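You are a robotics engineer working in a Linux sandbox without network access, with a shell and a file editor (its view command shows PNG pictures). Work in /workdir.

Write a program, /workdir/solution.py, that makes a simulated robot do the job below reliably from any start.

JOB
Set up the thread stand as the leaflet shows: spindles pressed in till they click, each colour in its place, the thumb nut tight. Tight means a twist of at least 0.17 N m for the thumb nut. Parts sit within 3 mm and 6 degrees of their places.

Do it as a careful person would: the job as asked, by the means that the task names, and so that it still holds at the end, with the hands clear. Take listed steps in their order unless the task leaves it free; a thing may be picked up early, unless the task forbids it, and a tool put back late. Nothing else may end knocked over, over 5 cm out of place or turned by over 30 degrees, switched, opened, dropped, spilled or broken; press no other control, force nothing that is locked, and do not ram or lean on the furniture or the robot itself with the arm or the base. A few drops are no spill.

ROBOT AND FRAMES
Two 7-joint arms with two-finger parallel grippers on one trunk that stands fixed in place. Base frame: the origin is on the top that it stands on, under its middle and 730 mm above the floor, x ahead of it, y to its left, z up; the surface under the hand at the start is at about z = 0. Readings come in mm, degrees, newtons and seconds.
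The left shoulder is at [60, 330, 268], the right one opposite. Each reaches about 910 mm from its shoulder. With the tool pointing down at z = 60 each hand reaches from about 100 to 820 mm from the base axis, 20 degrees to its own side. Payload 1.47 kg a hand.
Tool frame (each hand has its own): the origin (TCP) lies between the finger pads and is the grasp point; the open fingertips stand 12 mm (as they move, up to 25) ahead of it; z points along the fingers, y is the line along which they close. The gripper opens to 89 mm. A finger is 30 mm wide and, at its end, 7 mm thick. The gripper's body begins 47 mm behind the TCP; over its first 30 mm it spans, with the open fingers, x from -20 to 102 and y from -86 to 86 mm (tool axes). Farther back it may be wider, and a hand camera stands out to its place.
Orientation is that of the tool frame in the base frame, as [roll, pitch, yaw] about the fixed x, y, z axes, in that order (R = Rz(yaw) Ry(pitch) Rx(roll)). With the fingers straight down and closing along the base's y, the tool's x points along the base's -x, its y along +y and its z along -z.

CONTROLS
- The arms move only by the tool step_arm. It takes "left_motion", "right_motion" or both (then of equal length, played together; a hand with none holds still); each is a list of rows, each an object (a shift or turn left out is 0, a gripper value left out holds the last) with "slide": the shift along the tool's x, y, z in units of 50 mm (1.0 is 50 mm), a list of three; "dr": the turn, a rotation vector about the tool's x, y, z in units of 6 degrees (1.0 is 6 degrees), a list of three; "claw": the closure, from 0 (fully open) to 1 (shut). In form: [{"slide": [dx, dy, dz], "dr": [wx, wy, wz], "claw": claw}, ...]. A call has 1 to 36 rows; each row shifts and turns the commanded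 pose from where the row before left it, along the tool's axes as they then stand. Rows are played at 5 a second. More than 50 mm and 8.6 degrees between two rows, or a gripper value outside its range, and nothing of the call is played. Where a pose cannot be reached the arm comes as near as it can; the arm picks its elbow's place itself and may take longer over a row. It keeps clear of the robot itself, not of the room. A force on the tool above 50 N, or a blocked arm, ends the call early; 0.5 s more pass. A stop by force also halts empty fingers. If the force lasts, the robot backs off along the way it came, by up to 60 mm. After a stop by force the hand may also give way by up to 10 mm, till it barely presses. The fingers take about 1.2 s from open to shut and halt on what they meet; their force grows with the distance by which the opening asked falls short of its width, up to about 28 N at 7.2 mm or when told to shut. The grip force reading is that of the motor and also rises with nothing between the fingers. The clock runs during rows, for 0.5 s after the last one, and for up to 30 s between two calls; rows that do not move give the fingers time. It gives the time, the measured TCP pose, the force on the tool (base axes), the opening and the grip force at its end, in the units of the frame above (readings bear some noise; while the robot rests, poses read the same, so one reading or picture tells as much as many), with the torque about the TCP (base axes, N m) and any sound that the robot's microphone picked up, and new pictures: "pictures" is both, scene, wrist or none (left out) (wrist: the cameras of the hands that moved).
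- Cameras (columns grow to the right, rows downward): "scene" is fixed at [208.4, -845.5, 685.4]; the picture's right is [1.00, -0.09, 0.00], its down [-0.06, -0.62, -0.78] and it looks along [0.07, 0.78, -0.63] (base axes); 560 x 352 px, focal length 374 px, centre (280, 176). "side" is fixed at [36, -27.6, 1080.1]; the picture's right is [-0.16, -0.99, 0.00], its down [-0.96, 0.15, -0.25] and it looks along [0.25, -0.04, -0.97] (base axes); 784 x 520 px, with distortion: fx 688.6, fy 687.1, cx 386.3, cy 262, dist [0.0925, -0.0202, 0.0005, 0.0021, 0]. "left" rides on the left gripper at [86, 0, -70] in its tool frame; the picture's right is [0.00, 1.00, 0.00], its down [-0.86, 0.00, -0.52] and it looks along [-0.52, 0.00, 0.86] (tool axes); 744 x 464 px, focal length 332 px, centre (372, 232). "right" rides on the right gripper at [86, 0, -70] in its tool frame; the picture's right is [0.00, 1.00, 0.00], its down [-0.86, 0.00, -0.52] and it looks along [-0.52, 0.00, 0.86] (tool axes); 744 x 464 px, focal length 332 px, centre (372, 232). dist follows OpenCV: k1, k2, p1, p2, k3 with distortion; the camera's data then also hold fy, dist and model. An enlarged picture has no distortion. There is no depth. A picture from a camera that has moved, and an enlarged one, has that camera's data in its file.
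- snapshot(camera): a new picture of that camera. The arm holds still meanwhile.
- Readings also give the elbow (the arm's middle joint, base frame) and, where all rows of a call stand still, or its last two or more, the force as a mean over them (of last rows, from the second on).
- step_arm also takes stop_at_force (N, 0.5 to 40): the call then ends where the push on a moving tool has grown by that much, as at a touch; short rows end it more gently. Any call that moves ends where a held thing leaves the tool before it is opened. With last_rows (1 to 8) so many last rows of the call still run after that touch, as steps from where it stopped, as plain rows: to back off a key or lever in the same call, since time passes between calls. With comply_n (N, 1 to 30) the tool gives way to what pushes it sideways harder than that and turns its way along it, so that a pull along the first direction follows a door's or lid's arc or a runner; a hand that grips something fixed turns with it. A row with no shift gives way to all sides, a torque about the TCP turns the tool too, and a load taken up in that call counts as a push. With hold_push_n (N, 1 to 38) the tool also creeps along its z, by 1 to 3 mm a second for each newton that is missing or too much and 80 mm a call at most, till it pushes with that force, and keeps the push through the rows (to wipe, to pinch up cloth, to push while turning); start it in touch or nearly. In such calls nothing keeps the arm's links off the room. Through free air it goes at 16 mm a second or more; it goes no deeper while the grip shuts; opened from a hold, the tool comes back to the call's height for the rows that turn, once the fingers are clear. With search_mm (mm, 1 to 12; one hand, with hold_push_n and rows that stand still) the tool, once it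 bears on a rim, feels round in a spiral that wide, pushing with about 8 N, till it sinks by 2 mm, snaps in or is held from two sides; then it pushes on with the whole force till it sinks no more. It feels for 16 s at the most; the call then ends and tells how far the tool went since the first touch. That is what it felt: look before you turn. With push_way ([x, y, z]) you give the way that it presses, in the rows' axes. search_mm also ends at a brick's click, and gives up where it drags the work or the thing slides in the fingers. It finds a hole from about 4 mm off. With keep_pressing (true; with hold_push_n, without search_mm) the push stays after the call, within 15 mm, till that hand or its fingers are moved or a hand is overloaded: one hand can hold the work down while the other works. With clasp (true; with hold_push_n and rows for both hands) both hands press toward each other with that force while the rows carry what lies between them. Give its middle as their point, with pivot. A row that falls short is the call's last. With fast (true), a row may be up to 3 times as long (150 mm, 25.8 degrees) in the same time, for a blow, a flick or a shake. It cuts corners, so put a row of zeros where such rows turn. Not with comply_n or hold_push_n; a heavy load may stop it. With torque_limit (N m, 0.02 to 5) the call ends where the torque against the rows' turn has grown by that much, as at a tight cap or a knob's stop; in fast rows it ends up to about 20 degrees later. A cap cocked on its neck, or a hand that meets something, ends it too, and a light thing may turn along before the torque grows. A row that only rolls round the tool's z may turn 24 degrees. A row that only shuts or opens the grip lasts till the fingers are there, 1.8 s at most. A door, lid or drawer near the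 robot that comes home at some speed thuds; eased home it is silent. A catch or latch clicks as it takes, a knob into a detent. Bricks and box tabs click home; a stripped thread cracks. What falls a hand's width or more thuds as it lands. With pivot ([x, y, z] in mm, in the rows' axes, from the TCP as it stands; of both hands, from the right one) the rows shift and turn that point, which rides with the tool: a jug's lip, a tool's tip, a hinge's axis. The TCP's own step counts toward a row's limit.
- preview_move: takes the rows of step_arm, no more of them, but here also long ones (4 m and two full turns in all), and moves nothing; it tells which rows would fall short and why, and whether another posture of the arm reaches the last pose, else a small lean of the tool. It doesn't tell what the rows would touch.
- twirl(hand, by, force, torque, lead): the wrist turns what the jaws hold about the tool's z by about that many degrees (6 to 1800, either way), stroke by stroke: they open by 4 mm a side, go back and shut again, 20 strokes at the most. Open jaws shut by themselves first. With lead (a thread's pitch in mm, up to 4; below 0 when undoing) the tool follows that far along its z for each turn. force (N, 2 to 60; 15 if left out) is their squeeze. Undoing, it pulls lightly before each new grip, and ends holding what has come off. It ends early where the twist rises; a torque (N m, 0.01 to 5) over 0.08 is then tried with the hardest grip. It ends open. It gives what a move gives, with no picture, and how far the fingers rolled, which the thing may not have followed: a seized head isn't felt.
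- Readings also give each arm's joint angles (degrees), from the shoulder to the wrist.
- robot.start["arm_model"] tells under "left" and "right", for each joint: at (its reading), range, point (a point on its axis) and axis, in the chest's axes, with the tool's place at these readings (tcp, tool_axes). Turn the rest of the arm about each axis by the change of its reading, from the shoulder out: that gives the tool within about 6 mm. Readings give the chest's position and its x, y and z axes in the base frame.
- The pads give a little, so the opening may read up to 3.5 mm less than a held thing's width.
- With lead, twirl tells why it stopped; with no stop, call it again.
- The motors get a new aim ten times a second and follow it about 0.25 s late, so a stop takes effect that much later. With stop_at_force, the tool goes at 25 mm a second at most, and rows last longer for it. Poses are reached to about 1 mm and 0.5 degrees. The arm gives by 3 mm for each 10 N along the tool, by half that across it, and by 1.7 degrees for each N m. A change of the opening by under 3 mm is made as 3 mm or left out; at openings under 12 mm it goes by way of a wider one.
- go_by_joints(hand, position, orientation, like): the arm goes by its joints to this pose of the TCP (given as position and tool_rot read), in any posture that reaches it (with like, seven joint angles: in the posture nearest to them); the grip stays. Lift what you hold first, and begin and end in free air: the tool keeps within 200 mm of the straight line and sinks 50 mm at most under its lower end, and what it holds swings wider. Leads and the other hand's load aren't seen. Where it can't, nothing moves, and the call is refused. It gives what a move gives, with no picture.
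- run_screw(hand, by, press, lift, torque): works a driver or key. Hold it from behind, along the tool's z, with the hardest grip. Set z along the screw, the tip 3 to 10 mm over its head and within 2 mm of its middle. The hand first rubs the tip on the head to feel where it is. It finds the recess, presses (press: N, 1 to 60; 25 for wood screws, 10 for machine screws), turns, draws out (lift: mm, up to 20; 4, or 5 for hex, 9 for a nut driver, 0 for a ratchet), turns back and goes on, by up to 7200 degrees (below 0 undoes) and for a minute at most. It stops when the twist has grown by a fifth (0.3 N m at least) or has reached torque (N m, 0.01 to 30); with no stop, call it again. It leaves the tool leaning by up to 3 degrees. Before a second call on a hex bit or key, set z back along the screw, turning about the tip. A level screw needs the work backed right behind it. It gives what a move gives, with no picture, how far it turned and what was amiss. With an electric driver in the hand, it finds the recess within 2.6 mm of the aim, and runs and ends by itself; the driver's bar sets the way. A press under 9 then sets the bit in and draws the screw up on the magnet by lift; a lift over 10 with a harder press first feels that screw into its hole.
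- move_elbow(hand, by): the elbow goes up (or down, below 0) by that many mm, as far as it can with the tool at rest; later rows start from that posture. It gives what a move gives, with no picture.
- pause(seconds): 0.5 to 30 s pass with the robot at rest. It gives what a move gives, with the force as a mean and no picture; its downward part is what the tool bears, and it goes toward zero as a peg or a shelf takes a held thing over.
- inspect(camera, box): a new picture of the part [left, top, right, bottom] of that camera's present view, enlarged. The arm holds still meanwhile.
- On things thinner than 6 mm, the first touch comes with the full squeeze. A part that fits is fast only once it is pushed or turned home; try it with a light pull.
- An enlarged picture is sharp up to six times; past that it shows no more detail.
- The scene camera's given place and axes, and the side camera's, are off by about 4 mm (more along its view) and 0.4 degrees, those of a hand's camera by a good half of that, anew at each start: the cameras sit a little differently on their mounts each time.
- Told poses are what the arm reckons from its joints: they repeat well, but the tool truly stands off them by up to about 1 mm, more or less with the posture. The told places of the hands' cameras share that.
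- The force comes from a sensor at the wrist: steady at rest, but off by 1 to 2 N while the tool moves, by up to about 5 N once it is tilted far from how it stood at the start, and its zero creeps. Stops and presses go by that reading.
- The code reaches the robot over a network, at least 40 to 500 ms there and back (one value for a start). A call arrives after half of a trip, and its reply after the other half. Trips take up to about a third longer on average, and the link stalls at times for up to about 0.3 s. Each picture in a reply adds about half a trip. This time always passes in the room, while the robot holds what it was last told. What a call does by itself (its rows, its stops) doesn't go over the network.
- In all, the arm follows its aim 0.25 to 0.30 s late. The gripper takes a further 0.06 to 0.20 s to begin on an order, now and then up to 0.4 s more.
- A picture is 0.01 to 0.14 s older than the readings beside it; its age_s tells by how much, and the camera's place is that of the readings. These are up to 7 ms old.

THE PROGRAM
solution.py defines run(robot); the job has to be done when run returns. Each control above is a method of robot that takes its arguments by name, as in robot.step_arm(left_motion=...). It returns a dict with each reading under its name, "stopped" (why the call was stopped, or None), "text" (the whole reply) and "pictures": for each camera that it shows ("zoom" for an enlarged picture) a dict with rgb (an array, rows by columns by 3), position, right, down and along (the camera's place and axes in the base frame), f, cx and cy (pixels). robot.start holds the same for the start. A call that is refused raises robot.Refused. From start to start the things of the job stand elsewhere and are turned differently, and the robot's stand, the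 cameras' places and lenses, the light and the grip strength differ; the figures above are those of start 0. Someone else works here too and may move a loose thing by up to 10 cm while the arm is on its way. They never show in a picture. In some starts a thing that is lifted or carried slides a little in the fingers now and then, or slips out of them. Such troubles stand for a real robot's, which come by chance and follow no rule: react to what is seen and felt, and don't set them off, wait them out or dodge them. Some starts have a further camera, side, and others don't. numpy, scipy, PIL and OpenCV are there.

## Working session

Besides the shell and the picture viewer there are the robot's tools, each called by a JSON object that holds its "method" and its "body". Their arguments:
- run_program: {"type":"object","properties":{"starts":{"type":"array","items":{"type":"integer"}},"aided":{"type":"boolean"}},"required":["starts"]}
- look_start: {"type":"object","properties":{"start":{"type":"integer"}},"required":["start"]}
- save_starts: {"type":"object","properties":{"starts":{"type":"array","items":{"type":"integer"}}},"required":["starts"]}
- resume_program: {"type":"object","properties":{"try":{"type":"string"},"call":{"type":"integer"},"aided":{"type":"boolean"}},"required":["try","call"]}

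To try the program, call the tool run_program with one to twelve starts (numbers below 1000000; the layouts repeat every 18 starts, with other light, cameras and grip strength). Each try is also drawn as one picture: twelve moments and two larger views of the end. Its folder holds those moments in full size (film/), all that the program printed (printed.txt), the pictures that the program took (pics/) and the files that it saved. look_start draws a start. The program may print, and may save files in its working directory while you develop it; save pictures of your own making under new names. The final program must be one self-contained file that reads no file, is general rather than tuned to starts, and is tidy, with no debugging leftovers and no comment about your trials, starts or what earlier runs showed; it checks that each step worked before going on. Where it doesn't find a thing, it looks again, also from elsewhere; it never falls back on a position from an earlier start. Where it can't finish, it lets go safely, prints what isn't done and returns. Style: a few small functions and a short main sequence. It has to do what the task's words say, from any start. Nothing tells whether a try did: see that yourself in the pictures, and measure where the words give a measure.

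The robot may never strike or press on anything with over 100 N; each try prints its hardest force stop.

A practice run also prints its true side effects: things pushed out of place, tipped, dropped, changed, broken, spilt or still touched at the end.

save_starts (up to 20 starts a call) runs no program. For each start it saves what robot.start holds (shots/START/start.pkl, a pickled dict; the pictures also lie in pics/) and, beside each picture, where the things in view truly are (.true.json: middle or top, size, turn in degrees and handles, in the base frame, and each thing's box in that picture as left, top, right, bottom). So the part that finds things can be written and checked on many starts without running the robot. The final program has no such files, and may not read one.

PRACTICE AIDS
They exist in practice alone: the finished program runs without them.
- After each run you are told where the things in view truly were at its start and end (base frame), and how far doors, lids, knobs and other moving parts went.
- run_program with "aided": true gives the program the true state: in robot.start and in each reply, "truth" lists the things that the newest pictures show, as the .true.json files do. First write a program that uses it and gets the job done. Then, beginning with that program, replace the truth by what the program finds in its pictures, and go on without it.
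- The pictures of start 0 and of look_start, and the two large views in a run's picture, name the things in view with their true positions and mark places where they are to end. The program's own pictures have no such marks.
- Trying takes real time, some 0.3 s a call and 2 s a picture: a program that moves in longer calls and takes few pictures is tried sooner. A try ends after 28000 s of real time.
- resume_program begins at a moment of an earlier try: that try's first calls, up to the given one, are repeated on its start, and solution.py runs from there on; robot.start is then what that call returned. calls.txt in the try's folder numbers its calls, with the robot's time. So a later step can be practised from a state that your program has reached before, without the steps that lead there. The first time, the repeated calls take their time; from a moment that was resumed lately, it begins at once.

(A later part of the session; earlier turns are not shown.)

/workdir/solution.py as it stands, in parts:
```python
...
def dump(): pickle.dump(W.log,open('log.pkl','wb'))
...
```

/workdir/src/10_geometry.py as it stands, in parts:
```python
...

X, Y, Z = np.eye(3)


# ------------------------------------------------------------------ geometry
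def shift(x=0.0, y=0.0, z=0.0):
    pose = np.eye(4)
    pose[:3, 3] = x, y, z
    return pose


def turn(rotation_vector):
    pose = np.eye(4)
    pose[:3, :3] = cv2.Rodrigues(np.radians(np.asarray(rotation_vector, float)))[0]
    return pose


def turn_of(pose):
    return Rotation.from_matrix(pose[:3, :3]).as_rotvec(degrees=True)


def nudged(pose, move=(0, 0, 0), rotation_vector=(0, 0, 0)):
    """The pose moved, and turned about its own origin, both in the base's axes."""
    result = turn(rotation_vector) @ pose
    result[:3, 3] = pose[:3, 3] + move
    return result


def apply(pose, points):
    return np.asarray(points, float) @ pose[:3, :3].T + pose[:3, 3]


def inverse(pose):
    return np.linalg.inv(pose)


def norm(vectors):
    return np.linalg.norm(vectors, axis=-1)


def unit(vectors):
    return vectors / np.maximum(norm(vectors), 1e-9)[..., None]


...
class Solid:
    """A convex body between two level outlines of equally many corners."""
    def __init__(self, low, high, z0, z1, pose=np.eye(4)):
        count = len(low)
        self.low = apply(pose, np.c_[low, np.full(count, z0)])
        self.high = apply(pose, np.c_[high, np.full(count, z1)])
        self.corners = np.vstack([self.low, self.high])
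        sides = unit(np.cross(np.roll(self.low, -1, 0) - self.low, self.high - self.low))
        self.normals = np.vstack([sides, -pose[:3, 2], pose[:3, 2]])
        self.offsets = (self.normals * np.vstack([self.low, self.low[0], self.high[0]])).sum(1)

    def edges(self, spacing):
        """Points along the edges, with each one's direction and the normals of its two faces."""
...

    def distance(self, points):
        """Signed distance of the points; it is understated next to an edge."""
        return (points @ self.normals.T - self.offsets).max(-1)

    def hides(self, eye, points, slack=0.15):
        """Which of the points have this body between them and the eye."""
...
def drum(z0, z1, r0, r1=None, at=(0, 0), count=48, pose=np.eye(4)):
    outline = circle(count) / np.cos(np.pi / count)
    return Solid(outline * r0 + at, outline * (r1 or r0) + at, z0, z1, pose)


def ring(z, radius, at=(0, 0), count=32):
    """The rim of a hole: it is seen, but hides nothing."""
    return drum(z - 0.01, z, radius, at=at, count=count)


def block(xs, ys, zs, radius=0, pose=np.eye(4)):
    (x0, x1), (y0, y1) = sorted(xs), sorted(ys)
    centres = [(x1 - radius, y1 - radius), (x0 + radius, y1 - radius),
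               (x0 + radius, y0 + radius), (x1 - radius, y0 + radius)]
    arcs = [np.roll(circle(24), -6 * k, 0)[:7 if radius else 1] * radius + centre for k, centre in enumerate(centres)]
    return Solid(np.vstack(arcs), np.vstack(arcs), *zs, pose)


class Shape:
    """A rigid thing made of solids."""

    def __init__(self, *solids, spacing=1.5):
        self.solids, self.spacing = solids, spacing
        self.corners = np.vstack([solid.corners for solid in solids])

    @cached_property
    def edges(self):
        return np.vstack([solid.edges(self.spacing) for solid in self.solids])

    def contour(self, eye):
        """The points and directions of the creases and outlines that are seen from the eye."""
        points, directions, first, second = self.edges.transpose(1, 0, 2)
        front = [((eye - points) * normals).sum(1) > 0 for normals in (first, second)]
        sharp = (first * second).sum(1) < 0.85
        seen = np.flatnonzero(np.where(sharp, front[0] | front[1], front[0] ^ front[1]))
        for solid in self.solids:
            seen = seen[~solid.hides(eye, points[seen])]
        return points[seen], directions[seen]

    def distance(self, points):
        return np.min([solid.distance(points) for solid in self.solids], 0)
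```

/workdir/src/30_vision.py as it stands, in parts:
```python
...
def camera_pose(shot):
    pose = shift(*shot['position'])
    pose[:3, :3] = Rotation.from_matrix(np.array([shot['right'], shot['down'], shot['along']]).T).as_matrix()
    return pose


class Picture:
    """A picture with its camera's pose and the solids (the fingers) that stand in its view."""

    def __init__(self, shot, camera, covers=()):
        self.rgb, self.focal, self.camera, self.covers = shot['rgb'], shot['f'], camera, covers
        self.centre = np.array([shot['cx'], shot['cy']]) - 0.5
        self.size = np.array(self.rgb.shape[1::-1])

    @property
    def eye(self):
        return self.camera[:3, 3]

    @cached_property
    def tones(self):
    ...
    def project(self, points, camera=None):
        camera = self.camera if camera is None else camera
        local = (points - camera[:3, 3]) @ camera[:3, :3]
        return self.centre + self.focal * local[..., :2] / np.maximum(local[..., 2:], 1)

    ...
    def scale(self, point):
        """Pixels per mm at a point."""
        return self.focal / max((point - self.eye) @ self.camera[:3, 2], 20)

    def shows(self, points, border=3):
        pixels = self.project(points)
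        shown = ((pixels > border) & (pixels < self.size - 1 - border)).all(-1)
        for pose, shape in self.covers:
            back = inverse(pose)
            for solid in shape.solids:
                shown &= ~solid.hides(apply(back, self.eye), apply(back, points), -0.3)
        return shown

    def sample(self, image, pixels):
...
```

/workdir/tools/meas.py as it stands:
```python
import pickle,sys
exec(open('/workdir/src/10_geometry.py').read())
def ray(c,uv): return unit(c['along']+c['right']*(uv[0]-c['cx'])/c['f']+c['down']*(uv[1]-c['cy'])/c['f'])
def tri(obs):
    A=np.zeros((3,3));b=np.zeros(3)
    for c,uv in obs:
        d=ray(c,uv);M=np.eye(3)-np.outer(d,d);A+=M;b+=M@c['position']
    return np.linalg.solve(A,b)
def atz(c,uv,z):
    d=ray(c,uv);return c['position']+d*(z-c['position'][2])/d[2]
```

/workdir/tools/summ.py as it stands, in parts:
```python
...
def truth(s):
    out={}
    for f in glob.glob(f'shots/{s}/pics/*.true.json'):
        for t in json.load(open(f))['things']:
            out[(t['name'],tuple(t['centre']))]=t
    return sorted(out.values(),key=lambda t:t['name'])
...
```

View /workdir/view/a.png

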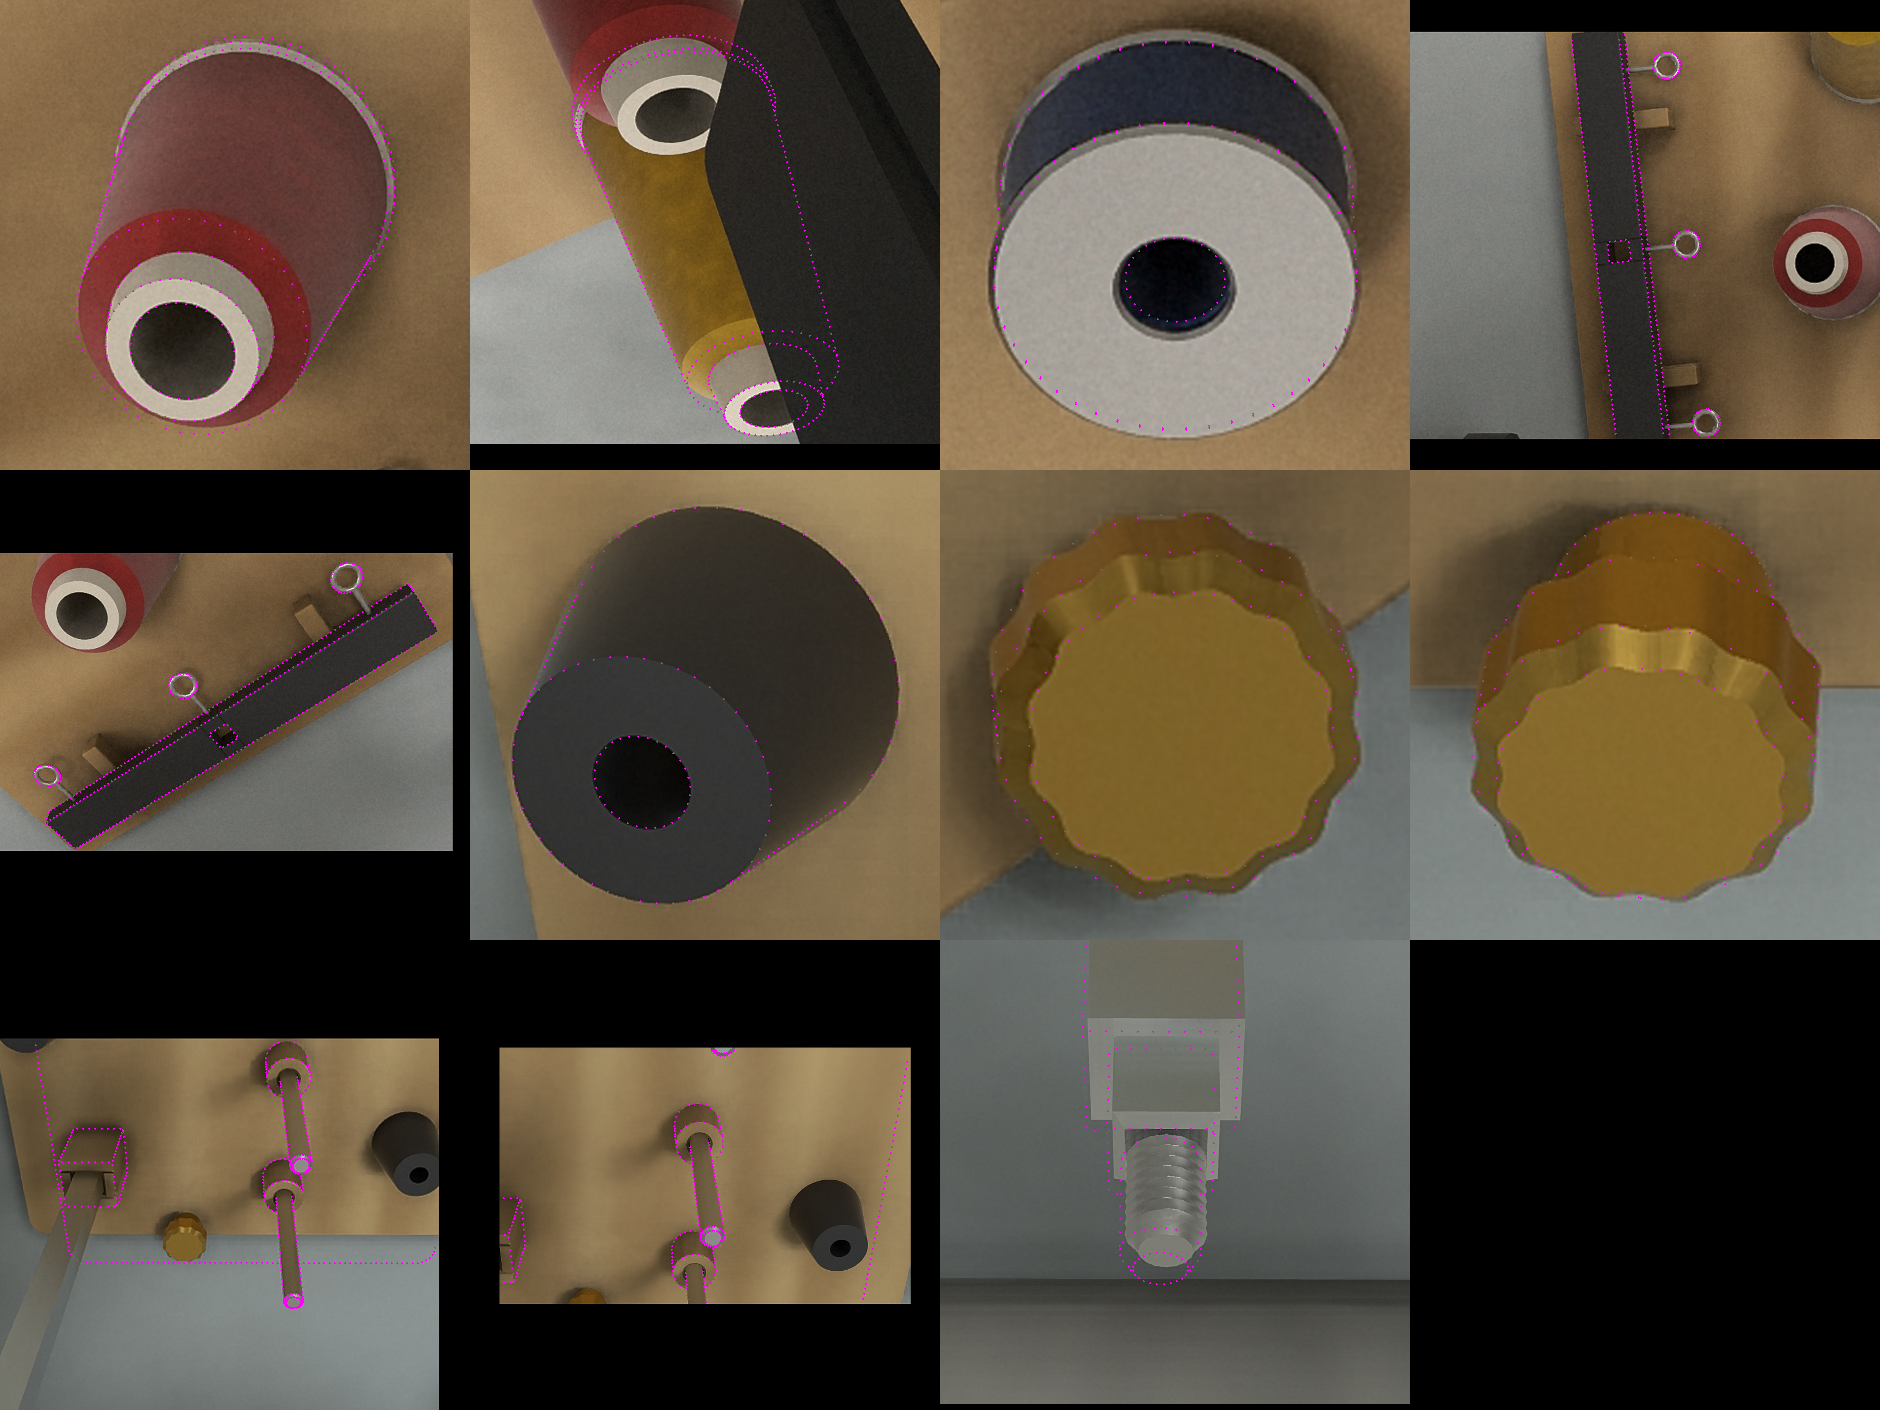

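```bash
cd /workdir && cat > /tmp/c3.py <<'E'
exec(open('/workdir/tools/meas.py').read())
np.set_printoptions(precision=1,suppress=True)
S=lambda s:pickle.load(open(f'/workdir/shots/{s}/start.pkl','rb'))['pictures']
def und(c,uv):
    if 'dist' not in c: return uv
    K=np.array([[c['f'],0,c['cx']],[0,c['fy'],c['cy']],[0,0,1]])
    p=cv2.undistortPoints(np.array([[uv]],float),K,c['dist'])[0,0];return p*c['f']+[c['cx'],c['cy']]
P=S(0)
o=lambda n,uv:(P[n],und(P[n],uv))
print('leaflet bl',tri([o('side',(237,179)),o('right',(568,203)),o('left',(354,207)),o('scene',(342,149))]))
print('leaflet br',tri([o('side',(488,146)),o('right',(256,199)),o('left',(52,202)),o('scene',(376,236))]))
print('leaflet tl',tri([o('side',(188,1)),o('left',(346,452)),o('scene',(394,64))]))
print('wall0',atz(P['left'],(575,309),0),atz(P['left'],(705,0),0))
for z in (60,80,100): print('clamp',atz(*o('side',(347,413)),z),atz(*o('side',(382,411)),z))
P=S(12);k=784/660
o2=lambda uv:o('side',(uv[0]*k,(uv[1]-438)*k))
print('corner12',atz(*o2((322,643)),0))
def aty(c,uv,y):
    d=ray(c,uv);return c['position']+d*(y-c['position'][1])/d[1]
for uv in((160,668),(150,703),(118,665),(35,440),(65,680)): print(uv,aty(*o2(uv),0))
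print('leaflet tr',aty(*o2((470,594)),-335),'br',aty(*o2((408,718)),-330))
for uv in((176,700),(224,700),(112,560),(205,530),(147,610)): print('col',uv,aty(*o2(uv),-330))
E
python3 /tmp/c3.py
```

```text
leaflet bl [496.9 150.5 -11.4]
leaflet br [ 476.5 -269.9   22.8]
leaflet tl [626.2 144.  271.1]
wall0 [690.5 535.5   0. ] [235.8 532.9   0. ]
clamp [82.1 22.5 60. ] [ 76.8 -27.8  60. ]
clamp [81.2 21.5 80. ] [ 76.  -27.8  80. ]
clamp [ 80.3  20.5 100. ] [ 75.2 -27.8 100. ]
corner12 [771.8 496.6   0. ]
(160, 668) [ 82.    0.  103.1]
(150, 703) [55.3  0.  25.6]
(118, 665) [ -5.1   0.  120.7]
(35, 440) [-111.3    0.   563. ]
(65, 680) [-109.     0.   101.6]
leaflet tr [ 674.9 -335.   268.5] br [ 523.6 -330.     9.6]
col (176, 700) [  28.1 -330.   126.4]
col (224, 700) [ 112.5 -330.   113.2]
col (112, 560) [ -54.7 -330.   363.3]
col (205, 530) [  92.9 -330.   408. ]
col (147, 610) [  -8.9 -330.   283.2]
```

```bash
cd /workdir && python3 - <<'E'
s=open('src/10_geometry.py').read()
s=s.replace('''    def distance(self, points):
        return np.min([solid.distance(points) for solid in self.solids], 0)
''','''    @cached_property
    def feelers(self):
        """Edge points about 4 mm apart."""
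        points = self.edges[:, 0]
        return points[np.unique(np.floor(points / 4), axis=0, return_index=True)[1]]

    def gap_to(self, points, radii=0.0):
        """How near the points (or balls around them) come to the shape, up to FAR."""
        gap = FAR
        for solid in self.solids:
            near = np.maximum(solid.least - points, points - solid.most).max(1) - radii < gap
            if near.any():
                gap = min(gap, (solid.distance(points[near]) - np.broadcast_to(radii, near.shape)[near]).min())
        return gap


def gap_between(shape, pose, other, other_pose):
    """How near two shapes come, up to FAR; below 0 where they overlap."""
    relative = inverse(pose) @ other_pose
    corners = apply(relative, other.corners)
    if np.maximum(shape.corners.min(0) - corners.max(0), corners.min(0) - shape.corners.max(0)).max() > FAR:
        return FAR
    return min(shape.gap_to(apply(relative, other.feelers)), other.gap_to(apply(inverse(relative), shape.feelers)))
''')
s=s.replace('''        sides = unit(''','''        self.least, self.most = self.corners.min(0), self.corners.max(0)
        sides = unit(''')
s=s.replace("X, Y, Z = np.eye(3)\n","X, Y, Z = np.eye(3)\nFAR = 30.0\n")
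open('src/10_geometry.py','w').write(s)
E
cat > src/20_models.py <<'E'


# ------------------------------------------------------------------ the kit

# In the stand's frame x runs to the right and y to the mast, as in the leaflet's view from above.
PLATE_TOP, SEAT_TOP = 20.0, 30.0
SEATS = ((-75, -10), (0, -10), (75, -10))
PINS = ((-37.5, -47), (37.5, -47))
SOCKET = (0, 42)
BOARD_TOP = 8.0
RACK_SPINDLES = ((-15, -65), (-15, 0), (-15, 65))
RACK_MAST = (80, 50)


def post(at, half, zs):
    return block((at[0] - half, at[0] + half), (at[1] - half, at[1] + half), zs)


STAND = Shape(
    block((-124.5, 124.5), (-61.7, 61.7), (0, PLATE_TOP), 21), post(SOCKET, 11.3, (PLATE_TOP, 50)),
    *[solid for at in SEATS for solid in (drum(PLATE_TOP, SEAT_TOP, 25.9, at=at), ring(SEAT_TOP, 5.6, at, 16))],
    *[solid for at in PINS for solid in (drum(PLATE_TOP, 33, 2.6, at=at, count=12), drum(33, 34, 2.6, 1.6, at, 12))],
    spacing=4)
RACK = Shape(
    block((-125, 125), (-105, 105), (0, BOARD_TOP), 10), post(RACK_MAST, 12.6, (BOARD_TOP, 42)),
    *[drum(BOARD_TOP, 30, 10, at=at, count=24) for at in RACK_SPINDLES], spacing=4)
TRAY = Shape(block((-125, 125), (-110, 110), (0, BOARD_TOP), 10), spacing=4)
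LECTERN = Shape(block((0, 297), (-210, 210), (-2, 0), pose=shift(z=8) @ turn(-60 * Y)), spacing=8)
BOBBIN = Shape(drum(0.8, 11.2, 10), drum(0, 0.8, 10.4), drum(11.2, 12, 10.4), ring(12, 3.4))
SPINDLE = Shape(drum(1, 99, 4, count=24), drum(0, 1, 3, 4, count=24), drum(99, 100, 4, 3, count=24))
HOLDER = Shape(drum(0, 34, 16.9, 12), ring(34, 4.45))
CONE = Shape(drum(4, 70, 23.9, 15.9), drum(0, 4, 24.9, 24.5), drum(70, 78, 11.2, 10), ring(78, 6.8))
MAST = Shape(post((0, 0), 6, (0, 180.4)), post((0, 0), 4, (180.4, 188)),
             drum(188, 196.4, 3, count=16), drum(196.4, 198, 3, 2, count=16))
BAR = Shape(block((-92, 92), (-10, 10), (0, 8)), post((0, 0), 4.4, (7.99, 8)),
            *[drum(4, 5, 5.7, at=(x, -27.2), count=24) for x, _ in SEATS])
NUT = Shape(drum(11, 19, 11.2), drum(0, 11, 7.9), drum(19, 21, 11.2, 9.7))
E
cat > src/40_robot.py <<'E'


# ------------------------------------------------------------------ the robot's body

DOWN = turn(180 * X)
TRUNK = Shape(block((-110, 84), (-28, 28), (85, 125)), drum(0, 85, 52, count=16),
              drum(0, 700, 26, count=12, pose=shift(z=115) @ turn(-14 * Y)), spacing=6)
COLUMN = Shape(drum(0, 16, 65, count=24), drum(16, 320, 46, count=24), spacing=6)
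TABLE = Shape(block((-2000, 2000), (-2000, 2000), (-500, 0)), spacing=4000)


def tool_turn(yaw, pitch=0.0):
    """Fingers down and the camera toward yaw; a positive pitch lifts the camera over the fingers."""
    return turn(yaw * Z) @ DOWN @ turn(pitch * Y)


def tip_reach(opening):
    return np.interp(opening, (0, 12, 25, 40, 60, 75, 89), (24.4, 25.1, 25.1, 24, 20.9, 17.2, 12.3))


@lru_cache(None)
def finger_shape(opening):
    tip, half, solids = tip_reach(opening), opening / 2, []
    for side in (-1, 1):
        for width, ys, zs in ((15, (half, half + 7), (tip - 45, tip)), (8, (half, half + 14), (tip - 45, tip - 9)),
                              (15, (half + 2, half + 21), (tip - 56, tip - 36)),
                              (15, (8 + half / 2, half + 20), (-60, tip - 52)),
                              (8, (half + 5, half + 40), (-60, tip - 50)), (8, (20, 54 + 0.8 * half), (-100, tip - 59))):
            solids.append(block((-width, width), side * np.array(ys), zs))
    return Shape(*solids, spacing=3)


@lru_cache(None)
def hand_shape(*openings):
    """The gripper with its camera, and with its fingers at each of the openings."""
    body = Solid(block((-37, 37), (-46, 46), (0, 1)).low[:, :2], block((-21, 21), (-51, 51), (0, 1)).low[:, :2], -150, -47)
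    return Shape(*[solid for opening in openings for solid in finger_shape(opening).solids], body,
                 drum(-290, -150, 42, count=16), block((-10, 10), (35, 56), (-176, -154)),
                 block((-56, -20), (-18, 18), (-122, -85)), block((74, 110), (-14, 14), (-105, -68)),
                 block((20, 80), (-7, 7), (-132, -92)), spacing=5)


class Chain:
    """An arm's kinematics."""

    def __init__(self, model, chest):
        self.rest, self.limits = np.array(model['at']), np.array(model['range'])
        self.points, self.axes = apply(chest, model['point']), np.array(model['axis']) @ chest[:3, :3].T
        self.tool = shift(*model['tcp'])
        self.tool[:3, :3] = np.array(model['tool_axes']).T
        self.tool = chest @ self.tool
        self.shoulder = self.points[0]

    def forward(self, joints):
        """A point on each joint's axis, the axes, and the tool's pose."""
        frame, points, axes = np.eye(4), [], []
        for point, axis, angle in zip(self.points, self.axes, joints - self.rest):
            points.append(frame[:3, :3] @ point + frame[:3, 3])
            axes.append(frame[:3, :3] @ axis)
            joint = turn(axis * angle)
            joint[:3, 3] = point - joint[:3, :3] @ point
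            frame = frame @ joint
        return np.array(points), np.array(axes), frame @ self.tool

    def solve(self, pose, swivel):
        """Joint angles for a pose, with the third joint at swivel; None where there are none."""
        way = pose[:3, 3] - 247 * pose[:3, 2] - self.shoulder
        heading = np.degrees(np.arctan2(way[1], way[0])) * np.sign(self.axes[0, 2])
        joints = np.array([heading - swivel, -15, swivel, 115, 0, 80, 0])
        _, axes, tool = self.forward(joints)
        joints[6] = turn_of(pose @ inverse(tool)) @ axes[6]
        moving = [0, 1, 3, 4, 5, 6]
        for _ in range(25):
            points, axes, tool = self.forward(joints)
            error = np.r_[(pose - tool)[:3, 3] / 300, cv2.Rodrigues(pose[:3, :3] @ tool[:3, :3].T)[0].ravel()]
            if norm(error) < 1e-3:
                joints[6] = (joints[6] + 180) % 360 - 180
                return joints if self.slack(joints) > 6 and joints[5] > 12 else None
            slopes = np.c_[np.cross(axes, tool[:3, 3] - points) / 300, axes][moving]
            step = np.linalg.solve(slopes @ slopes.T + 1e-3 * np.eye(6), slopes @ error)
            joints[moving] += np.degrees(step / max(1, norm(step) / 0.6))
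        return None

    def slack(self, joints):
        return np.minimum(joints - self.limits[:, 0], self.limits[:, 1] - joints).min()

    def balls(self, joints):
        """Centres and radii of balls that cover the links from the shoulder to the wrist."""
        points, axes, _ = self.forward(joints)
        shoulder, elbow, wrist = points[[1, 3, 5]]
        centres = [shoulder + 72 * axes[1], shoulder - 72 * axes[1], elbow + 72 * axes[3], elbow - 72 * axes[3],
                   wrist + 45 * axes[5], wrist - 45 * axes[5],
                   *np.linspace(shoulder, elbow, 5), *np.linspace(elbow, wrist, 7)[1:]]
        return np.array(centres), np.array([50] * 6 + [60] * 10 + [48])
E
cat > /tmp/k.py <<'E'
import pickle,time
for f in('10_geometry','20_models','30_vision','40_robot'): exec(open(f'/workdir/src/{f}.py').read())
np.set_printoptions(precision=0,suppress=True,linewidth=170)
d=pickle.load(open('/workdir/shots/0/start.pkl','rb'))
for n in('left','right'):
    c=Chain(d['arm_model'][n],shift(*d['chest position']));sg=1 if n=='left' else -1
    for p,yaw,pit in(((330,330,330),0,10),((147,96,45),0,0),((147,96,200),0,0),((151,332,40),0,-30),((151,332,140),0,-30),((151,332,40),0,-20),((151,-332,40),0,0),((250,250,300),0,0),((125,-20,100),90,0),((310,125,200),-30,0)):
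        for sw in(0,50):
            t=time.time();q=c.solve(shift(p[0],sg*p[1],p[2])@tool_turn(sg*yaw,pit),sw);t=time.time()-t
            if q is not None:
                b,r=c.balls(q)
            if n=='left':print(p,yaw,pit,sw,q,q is not None and (b[:,1]+r).max().round(),round(t*1e3,1))
print(c.forward(np.array([59.7, 2.8, -31.7, 110.3, 15.6, 95.1, -154.4]))[2][:3,3])
H=hand_shape(20,40);print(len(H.feelers),len(STAND.feelers),len(CONE.feelers))
for S in(STAND,CONE,TABLE):
    t=time.time();g=gap_between(H,shift(0,0,80)@DOWN,S,shift(30,0,0));print(g,time.time()-t)
E
python3 /tmp/k.py
```

```text
(330, 330, 330) 0 10 0 [ -0. -51.   0. 143.   0.  78.  -0.] 452.0 2.3
(330, 330, 330) 0 10 50 None False 6.4
(147, 96, 45) 0 0 0 [ 70. -20.   0. 173.   0.  27.  70.] 453.0 1.5
(147, 96, 45) 0 0 50 [ 31. -27.  50. 171.  39.  33.  43.] 442.0 1.8
(147, 96, 200) 0 0 0 [ 70. -45.   0. 159.   0.  67.  70.] 566.0 1.3
(147, 96, 200) 0 0 50 [ -3. -82.  50. 153.  50.  99.  18.] 452.0 1.8
(151, 332, 40) 0 -30 0 None False 1.5
(151, 332, 40) 0 -30 50 None False 1.7
(151, 332, 140) 0 -30 0 [ -1. -49.   0. 170.  -0.  89.  -1.] 452.0 1.2
(151, 332, 140) 0 -30 50 [-51. -70.  50. 167.  28. 101. -40.] 425.0 1.8
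(151, 332, 40) 0 -20 0 None False 1.5
(151, 332, 40) 0 -20 50 None False 1.7
(151, -332, 40) 0 0 0 [82. 52.  0. 71.  0. 57. 82.] 390.0 1.7
(151, -332, 40) 0 0 50 [ 53.  64.  50.  69. -48.  68. 104.] 423.0 1.8
(250, 250, 300) 0 0 0 [ 23. -56.   0. 147.   0.  89.  23.] 529.0 1.3
(250, 250, 300) 0 0 50 None False 6.3
(125, -20, 100) 90 0 0 None False 1.5
(125, -20, 100) 90 0 50 [ 31. -14.  50. 150.  17.  40. 157.] 442.0 1.4
(310, 125, 200) -30 0 0 [ 39. -27.   0. 148.   0.  60.   9.] 491.0 1.2
(310, 125, 200) -30 0 50 [-18. -44.  50. 145.  35.  70. -21.] 448.0 1.5
[352. -99. 251.]
2211 992 780
5.999999999999993 0.0035529136657714844
0.5961106140387322 0.0021278858184814453
30.0 5.2928924560546875e-05
```

```bash
cd /workdir && sed -i 's/self.slack(joints) > 6 and/self.slack(joints) > 3 and/' src/40_robot.py && cat > src/50_hand.py <<'E'


# ------------------------------------------------------------------ moving and looking

SWIVELS = (0, 30, -30, 55, -55, 75, -75)
OPEN = 89


class Setback(Exception):
    """A step did not go as planned; look again and start it anew."""


class Link:
    """The robot and its newest readings."""

    def __init__(self, robot):
        self.robot, self.readings, self.log = robot, robot.start, ''

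    def call(self, control, **arguments):
        try:
            reply = getattr(self.robot, control)(**arguments)
        except self.robot.Refused as refusal:
            raise Setback(f'{control} was refused: {refusal}') from None
        if 'time' in reply:
            self.readings = reply
        self.log += reply['text']
        return reply


class Hand:
    """One arm with its gripper and camera."""

    def __init__(self, link, name):
        self.link, self.name = link, name
        start = link.robot.start
        chest = shift(*start['chest position'])
        chest[:3, :3] = np.array(start['chest axes']).T
        self.chain = Chain(start['arm_model'][name], chest)
        shot = link.call('snapshot', camera=name)['pictures'][name]
        self.lens = Picture(shot, np.eye(4))
        self.told_mount = inverse(self.pose) @ camera_pose(shot)
        self.mount = self.told_mount
        self.park = shift(self.chain.shoulder[0] + 300, self.chain.shoulder[1], 330) @ tool_turn(0, 12)
        self.load, self.load_pose = None, None

    def read(self, reading):
        return np.array(self.link.readings[f'{self.name}_{reading}'])

    @property
    def pose(self):
        pose = shift(*self.read('position'))
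        pose[:3, :3] = Rotation.from_euler('xyz', self.read('tool_rot'), degrees=True).as_matrix()
        return pose

    @property
    def joints(self):
        return self.read('joint angles')

    @property
    def opening(self):
        return float(self.read('opening'))

    def play(self, rows, **options):
        return self.link.call('step_arm', **{f'{self.name}_motion': rows}, **options)

    def set_opening(self, opening):
        self.play([{'claw': float(np.clip(1 - opening / OPEN, 0, 1))}])

    def glide(self, goal, pace=25.0, **options):
        """Moves in a straight line, by about pace mm a row. Tells why it stopped early, or None."""
        step = inverse(self.pose) @ goal
        count = int(np.clip(np.ceil(max(norm(step[:3, 3]) / pace, norm(turn_of(step)) / 5)), 1, 36))
        rotation = turn_of(step) / count
        rows = [{'slide': (turn(-k * rotation)[:3, :3] @ step[:3, 3] / count / 50).tolist(),
                 'dr': (rotation / 6).tolist()} for k in range(count)]
        return self.play(rows, **options)['stopped']

    def swing_to(self, pose, joints):
        angles = Rotation.from_matrix(pose[:3, :3]).as_euler('xyz', degrees=True)
        reply = self.link.call('go_by_joints', hand=self.name, position=pose[:3, 3].tolist(),
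                               orientation=angles.tolist(), like=joints.tolist())
        if reply['stopped']:
            raise Setback(reply['stopped'])

    def look(self, points=None, border=8.0):
        """A picture, enlarged so that it just holds the points with a border (mm) around them."""
        box = None if points is None else self.box_around(points, border)
        if box is None:
            shot = self.link.call('snapshot', camera=self.name)['pictures'][self.name]
        else:
            shot = self.link.call('inspect', camera=self.name, box=box)['pictures']['zoom']
        tool = camera_pose(shot) @ inverse(self.told_mount)
        return Picture(shot, tool @ self.mount, tool, finger_shape(round(self.opening)))

    def box_around(self, points, border):
        local = apply(inverse(self.pose @ self.mount), np.atleast_2d(points))
        pixels, size = self.lens.project(local), self.lens.size
        low, high = np.clip(pixels.min(0), 0, size), np.clip(pixels.max(0), 0, size)
        share = max(((high - low + 2 * border * self.lens.scale(local.mean(0))) / size).max(), 1 / 6)
        if share > 0.9:
            return None
        corner = np.clip((low + high - share * size) / 2, 0, (1 - share) * size)
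        return [round(float(value)) for value in (*corner, *(corner + share * size))]
E
python3 - <<'E'
s=open('/workdir/src/30_vision.py').read()
s=s.replace('''    """A picture with its camera's pose and the solids (the fingers) that stand in its view."""

    def __init__(self, shot, camera, covers=()):
        self.rgb, self.focal, self.camera, self.covers = shot['rgb'], shot['f'], camera, covers
''','''    """A hand camera's picture, with the poses of camera and tool and the fingers that stand in its view."""

    def __init__(self, shot, camera, tool=None, fingers=None):
        self.rgb, self.focal, self.camera, self.tool, self.fingers = shot['rgb'], shot['f'], camera, tool, fingers
''')
s=s.replace('''        for pose, shape in self.covers:
            back = inverse(pose)
            for solid in shape.solids:
                shown &= ~solid.hides(apply(back, self.eye), apply(back, points), -0.3)
        return shown
''','''        eye, points = apply(inverse(self.tool), self.eye), apply(inverse(self.tool), points)
        for solid in self.fingers.solids:
            shown &= ~solid.hides(eye, points, -0.3)
        return shown
''')
open('/workdir/src/30_vision.py','w').write(s)
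E
cat > src/60_room.py <<'E'


# ------------------------------------------------------------------ keeping clear

TRAVEL_GAP = 12.0


class Room:
    """What the arms have to keep clear of: the things on the table, the walls and each other."""

    def __init__(self, hands, things):
        self.hands, self.things = hands, things
        self.fixtures = [(TABLE, np.eye(4)), (TRUNK, np.eye(4))]
        self.fixtures += [(COLUMN, shift(*hand.chain.shoulder[:2])) for hand in hands]
        self.limits = np.array([max(hand.pose[0, 3] for hand in hands) + 160, hands[0].chain.shoulder[1] + 145])

    def other(self, hand):
        return self.hands[hand is self.hands[0]]

    def obstacles(self, but=()):
        held = [hand.load for hand in self.hands]
        return [(thing.shape, thing.pose) for thing in self.things
                if thing.pose is not None and thing not in held and thing not in but]

    def gap(self, shape, pose, but=()):
        return min(gap_between(shape, pose, *other) for other in self.fixtures + self.obstacles(but))

    def arm_gap(self, hand, joints, other_joints=None):
        """How near an arm's links come to anything, and its gripper to the walls and the other arm."""
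        other = self.other(hand)
        other_joints = other.joints if other_joints is None else other_joints
        (centres, radii), (other_centres, other_radii) = hand.chain.balls(joints), other.chain.balls(other_joints)
        gripper, tool, other_tool = hand_shape(OPEN), hand.chain.forward(joints)[2], other.chain.forward(other_joints)[2]
        obstacles = self.fixtures[:2] + self.obstacles() + [(gripper, other_tool)]
        reach = np.vstack([centres + radii[:, None], apply(tool, gripper.corners)])[:, :2].max(0)
        return min((self.limits - reach).min(),
                   (norm(centres[:, None] - other_centres) - radii[:, None] - other_radii).min(),
                   gripper.gap_to(apply(inverse(tool), other_centres), other_radii),
                   gripper.gap_to(apply(inverse(tool), centres[:2]), radii[:2]),
                   gap_between(gripper, tool, gripper, other_tool),
                   *[shape.gap_to(apply(inverse(pose), centres), radii) for shape, pose in obstacles])

    def posture(self, hand, *poses, like=0.0, other_joints=None):
        """Joint angles for the first pose, in a posture that reaches all the poses and keeps clear; or None."""
        for swivel in sorted(SWIVELS, key=lambda angle: abs(angle - like)):
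            postures = []
            for pose in poses:
                joints = hand.chain.solve(pose, swivel)
                if joints is None or abs(joints[6]) > 160 or self.arm_gap(hand, joints, other_joints) < TRAVEL_GAP:
                    break
                postures.append(joints)
            else:
                if np.ptp(postures, axis=0).max() < 60:
                    return postures[0]
        return None

    def gap_at(self, hand, joints):
        tool = hand.chain.forward(joints)[2]
        load = self.gap(hand.load.shape, tool @ hand.load_pose) if hand.load else FAR
        return min(load, self.gap(hand_shape(round(hand.opening)), tool), self.arm_gap(hand, joints))

    def sweep_is_clear(self, hand, start, end, gap):
        """Whether a move by joints keeps the gap; next to a tight start or end it need only be no tighter."""
        length = norm((hand.chain.forward(end)[2] - hand.chain.forward(start)[2])[:3, 3])
        count = int(max(length / 15, np.abs(end - start).max() / 8)) + 2
        first, last = self.gap_at(hand, start), self.gap_at(hand, end)
        return all(self.gap_at(hand, start + (end - start) * k / count)
                   >= min(gap, first + 2 * k - 4, last + 2 * (count - k) - 4) for k in range(1, count))

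    def routes(self, hand, pose, joints):
        """Lists of (pose, joints) that lead to a goal, ever higher above the table."""
        def raised(tool, like, height):
            tool = nudged(tool, Z * (height - tool[2, 3]))
            return tool, self.posture(hand, tool, like=like[2])

        goal = (pose, joints)
        yield [goal]
        for height in max(pose[2, 3], hand.pose[2, 3]) + np.array([5, 45, 90, 150, 220]):
            up, over = raised(hand.pose, hand.joints, height), raised(pose, joints, height)
            middle = raised(hand.park, np.zeros(3), height)
            for route in ([up], [over], [up, over], [middle], [up, middle], [middle, over], [up, middle, over]):
                if all(stop is not None and self.gap_at(hand, stop) >= TRAVEL_GAP for _, stop in route):
                    yield route + [goal]

    def travel(self, hand, pose, joints=None):
        """Takes a hand through free air to a pose."""
        joints = self.posture(hand, pose) if joints is None else joints
        if joints is None:
            raise Setback(f'the {hand.name} hand cannot reach {pose[:3, 3].round()}')
        for gap in (TRAVEL_GAP, 3):
            for route in self.routes(hand, pose, joints):
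                stops = [hand.joints] + [stop for _, stop in route]
                if all(self.sweep_is_clear(hand, a, b, gap) for a, b in zip(stops, stops[1:])):
                    for stop in route:
                        hand.swing_to(*stop)
                    return
        raise Setback(f'the {hand.name} hand has no free way to {pose[:3, 3].round()}')
E
cat > dev/e3.py <<'E'

import pickle,time
np.set_printoptions(precision=1,suppress=True,linewidth=170)
class T:
    def __init__(s,shape,pose,name=''): s.shape,s.pose,s.name=shape,pose,name
def run(robot):
    link=Link(robot);L,R=Hand(link,'left'),Hand(link,'right')
    log=[];truth={}
    oc=link.call
    def call(c,**k):
        r=oc(c,**k)
        for t in r.get('truth') or []: truth[(t['name'],tuple(t['centre']))]=t
        if c=='go_by_joints':
            h=k['hand'];print(h,r['time'],np.array(k['position']),'err',np.array(r[h+'_position'])-k['position'],'like',np.round(k['like']),'dj',np.abs(np.array(r[h+'_joint angles'])-k['like']).max().round(1),[l for l in r['text'].split('\n') if 'leant' in l])
        return r
    link.call=call
    for t in robot.start['truth']: truth[(t['name'],tuple(t['centre']))]=t
    things=[]
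    room=Room([L,R],things)
    def look(h,tag,*a):
        p=h.look(*a);log.append(dict(tag=tag,hand=h.name,rgb=p.rgb,f=p.focal,cx=p.centre[0]+.5,cy=p.centre[1]+.5,camera=p.camera,tool=p.tool,opening=h.opening,read=h.pose))
    for h in(R,L):
        if h.pose[2,3]<320: h.glide(nudged(h.pose,Z*(330-h.pose[2,3])))
        room.travel(h,h.park);look(h,'park')
    for (n,c),t in truth.items():
        if n=='leaflet': things.append(T(LECTERN,shift(c[0]-96,c[1])));room.limits[0]=c[0]+100
        else:
            a,b,_=np.array(t['size'])/2+(8 if t['tilt'] else 0)
            things.append(T(Shape(block((-a,a),(-b,b),t['foot_top_z']),spacing=4),shift(c[0],c[1])@turn(Z*t['yaw']),n))
            if n=='mast': room.limits[1]=max(room.limits[1],c[1]+235)
    def view(h,P,yaws,pitch,dist):
        for dd in (0,50,100):
          for pt in (pitch,0,-15):
            for yaw in yaws:
                tool=tool_turn(yaw,pt);tool[:3,3]=P-apply(tool@h.mount,[0,0,dist+dd])
                q=room.posture(h,tool)
                if q is not None and room.gap_at(h,q)>=12:
                    try: room.travel(h,tool,q);link.call('pause',seconds=.5);return yaw
                    except Setback as e: print('SETBACK',e)
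        print('NO VIEW',P)
    B=[np.array(c) for (n,c) in truth if n=='thread stand base'][0]
    for h,sg in((R,-1),(L,1)):
        mine=[(n,np.array(c)) for (n,c) in list(truth) if n not in('leaflet','parts board','thread stand base') and (c[1]-B[1])*sg>0]
        C=np.mean([c for _,c in mine],0);C[2]=20
        look(h,'survey',C,170)
        az=np.degrees(np.arctan2(*(B-h.chain.shoulder)[1::-1]))
        for y,p in((0,25),(-100,0),(100,0),(20,-15)):
            if view(h,B,[az+y,az+y*.7+10],p,270) is not None: look(h,'base',B,100)
        if view(h,C,[-sg*90,-sg*60,-sg*120],20,380) is not None: look(h,'wide');look(h,'survey2',C,170)
        sp=0
        for n,c in mine:
            if n=='spindle':
                sp+=1
                if sp>1: continue
            az=np.degrees(np.arctan2(*(c-h.chain.shoulder)[1::-1]))
            for ys in([az+d for d in(0,30,-30,60,-60)],[az+d for d in(110,-110,80,-80,140,-140)]):
                if view(h,c,ys,0,220) is not None: look(h,n,c,{'thread guide bar':100,'mast':90,'spindle':60}.get(n,60 if 'thread cone' in n else 35))
        room.travel(h,h.park)
    pickle.dump(dict(log=log,truth=list(truth.values())),open('log.pkl','wb'))
    print('done',len(log),time.process_time())
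    print('.\n'*1200)
E
cat src/[1-6]*.py dev/e3.py > solution.py
```

```text
(no output)
```

{"method": "run_program", "body": {"starts": [0], "aided": true}}

```text
start 0: the program ran to its end; ended at 184 s after 123 calls; force stops 0; side effects: none; picture: runs/005_start0/film.png
truly, at the start (base frame, mm): thread stand base middle [315.0, -98.0, 25.0], turned 9.0 degrees; cone holder middle [374.0, 68.0, 21.0], turned -92.0 degrees; red thread cone middle [321.0, -353.0, 47.0], turned 18.0 degrees; cone holder middle [424.0, 161.0, 25.0], turned 49.0 degrees; yellow thread cone middle [307.0, -447.0, 47.0], turned -84.0 degrees; cone holder middle [247.0, 234.0, 25.0], turned -112.0 degrees; blue thread cone middle [189.0, -266.0, 45.0], turned -175.0 degrees; red bobbin middle [188.0, -436.0, 11.0], turned 166.0 degrees; blue bobbin middle [278.0, -280.0, 14.0], turned 57.0 degrees; mast middle [405.0, 240.0, 107.0], turned -90.0 degrees; thread guide bar middle [397.0, -359.0, 25.0], turned -84.0 degrees; spindle middle [310.0, 255.0, 58.0], turned -90.0 degrees; spindle middle [310.0, 190.0, 58.0], turned -90.0 degrees; spindle middle [310.0, 125.0, 58.0], turned -90.0 degrees; thumb nut middle [362.0, 287.0, 19.0], turned -64.0 degrees; leaflet middle [577.0, -63.0, 133.0], turned -91.0 degrees
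truly, at the end (base frame, mm): thread stand base middle [315.0, -98.0, 25.0], turned 9.0 degrees; cone holder middle [374.0, 68.0, 21.0], turned -92.0 degrees; red thread cone middle [321.0, -353.0, 47.0], turned 18.0 degrees; cone holder middle [424.0, 161.0, 25.0], turned 49.0 degrees; yellow thread cone middle [307.0, -447.0, 47.0], turned -84.0 degrees; cone holder middle [247.0, 234.0, 25.0], turned -112.0 degrees; blue thread cone middle [189.0, -266.0, 45.0], turned -175.0 degrees; red bobbin middle [188.0, -436.0, 11.0], turned 166.0 degrees; blue bobbin middle [278.0, -280.0, 14.0], turned 57.0 degrees; mast middle [405.0, 240.0, 107.0], turned -90.0 degrees; thread guide bar middle [397.0, -359.0, 25.0], turned -84.0 degrees; spindle middle [310.0, 255.0, 58.0], turned -90.0 degrees; spindle middle [310.0, 190.0, 58.0], turned -90.0 degrees; spindle middle [310.0, 125.0, 58.0], turned -90.0 degrees; thumb nut middle [362.0, 287.0, 19.0], turned -64.0 degrees; parts board middle [313.0, -368.0, 10.0], turned -84.0 degrees
30. ] err [-0.4 -0.1  0. ] like [ -0. -46.   0. 141.   0.  73.  -0.] dj 0.2 []
done 40 8.338253324
.
.
.
.
.
.
.
.
.
.
.
.
.
.
.
.
.
.
.
.
.
.
.
.
.
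.
.
.
.
.
.
.
.
.
.
.
.
.
.
.
.
.
.
.
.
.
.
.
.
.
.
.
.
.
.
.
.
.
.
.
.
.
.
.
.
.
.
.
.
.
.
.
.
.
.
.
.
.
.
.
.
.
.
.
.
.
.
.
.
.
.
.
.
.
.
.
.
.
.
.
.
.
.
.
.
.
.
.
.
.
.
.
.
.
.
.
.
.
.
.
.
.
.
.
.
.
.
.
.
.
.
.
.
.
.
.
.
.
.
.
.
.
.
.
.
.
.
.
.
.
.
.
.
.
.
.
.
.
.
.
.
.
.
.
.
.
.
.
.
.
.
.
.
.
.
.
.
.
.
.
.
.
.
.
.
.
.
.
.
.
.
.
.
.
.
.
.
.
.
.
.
.
.
.
.
.
.
.
.
.
.
.
.
.
.
.
.
.
.
.
.
.
.
.
.
.
.
.
.
.
.
.
.
.
.
.
.
.
.
.
.
.
.
.
.
.
.
.
.
.
.
.
.
.
.
.
.
.
.
.
.
.
.
.
.
.
.
.
.
.
.
.
.
.
.
.
.
.
.
.
.
.
.
.
.
.
.
.
.
.
.
.
.
.
.
.
.
.
.
.
.
.
.
.
.
.
.
.
.
.
.
.
.
.
.
.
.
.
.
.
.
.
.
.
.
.
.
.
.
.
.
.
.
.
.
.
.
.
.
.
.
.
.
.
.
.
.
.
.
.
.
.
.
.
.
.
.
.
.
.
.
.
.
.
.
.
.
.
.
.
.
.
.
.
.
.
.
.
.
.
.
.
.
.
.
.
.
.
.
.
.
.
.
.
.
.
.
.
.
.
.
.
.
.
.
.
.
.
.
.
.
.
.
.
.
.
.
.
.
.
.
.
.
.
.
.
.
.
.
.
.
.
.
.
.
.
.
.
.
.
.
.
.
.
.
.
.
.
.
.
.
.
.
.
.
.
.
.
.
.
.
.
.
.
.
.
.
.
.
.
.
.
.
.
.
.
.
.
.
.
.
.
.
.
.
.
.
.
.
.
.
.
.
.
.
.
.
.
.
.
.
.
.
.
.
.
.
.
.
.
.
.
.
.
.
.
.
.
.
.
.
.
.
.
.
.
.
.
.
.
.
.
.
.
.
.
.
.
.
.
.
.
.
.
.
.
.
.
.
.
.
.
.
.
.
.
.
.
.
.
.
.
.
.
.
.
.
.
.
.
.
.
.
.
.
.
.
.
.
.
.
.
.
.
.
.
.
.
.
.
.
.
.
.
.
.
.
.
.
.
.
.
.
.
.
.
.
.
.
.
.
.
.
.
.
.
.
.
.
.
.
.
.
.
.
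.
.
.
.
.
.
.
.
.
.
.
.
.
.
.
.
.
.
.
.
.
.
.
.
.
.
.
.
.
.
.
.
.
.
.
.
.
.
.
.
.
.
.
.
.
.
.
.
.
.
.
.
.
.
.
.
.
.
.
.
.
.
.
.
.
.
.
.
.
.
.
.
.
.
.
.
.
.
.
.
.
.
.
.
.
.
.
.
.
.
.
.
.
.
.
.
.
.
.
.
.
.
.
.
.
.
.
.
.
.
.
.
.
.
.
.
.
.
.
.
.
.
.
.
.
.
.
.
.
.
.
.
.
.
.
.
.
.
.
.
.
.
.
.
.
.
.
.
.
.
.
.
.
.
.
.
.
.
.
.
.
.
.
.
.
.
.
.
.
.
.
.
.
.
.
.
.
.
.
.
.
.
.
.
.
.
.
.
.
.
.
.
.
.
.
.
.
.
.
.
.
.
.
.
.
.
.
.
.
.
.
.
.
.
.
.
.
.
.
.
.
.
.
.
.
.
.
.
.
.
.
.
.
.
.
.
.
.
.
.
.
.
.
.
.
.
.
.
.
.
.
.
.
.
.
.
.
.
.
.
.
.
.
.
.
.
.
.
.
.
.
.
.
.
.
.
.
.
.
.
.
.
.
.
.
.
.
.
.
.
.
.
.
.
.
.
.
.
.
.
.
.
.
.
.
.
.
.
.
.
.
.
.
.
.
.
.
.
.
.
.
.
.
.
.
.
.
.
.
.
.
.
.
.
.
.
.
.
.
.
.
.
.
.
.
.
.
.
.
.
.
.
.
.
.
.
.
.
.
.
.
.
.
.
.
.
.
.
.
.
.
.
.
.
.
.
.
.
.
.
.
.
.
.
.
.
.
.
.
.
.
.
.
.
.
.
.
.
.
.
.
.
.
.
.
.
.
.
.
.
.
.
.
.
.
.
.
.
.
.
.
.
.
.
.
.
.
.
.
.
.
.
.
.
.
.
.
.
.
.
.
.
.
.
.
.
.
.
.
.
.
.
.
.
.
.
.
.
.
.
.
.
.
.
.
.
.
.
.
.
.
.
.
.
.
.
.
.
.
.
.
.
.
.
.
.
.
.
.
.
.
.
.
.
.
.
.
.
.
.
.
.
.
.
.
.
.
.
.
.
.
.
.
.
.
.
.
.
.
.
.
.
.
.
.
.
.
.
.
.
.
.
.
.
.
.
.
.
.
.
.
.
.
.
.
.
.
.
.
.
.
.
.
.
.
.
.
.
.
.
.
.
.
.
.
.
.
.
.
.
.
.
.
.
.
```

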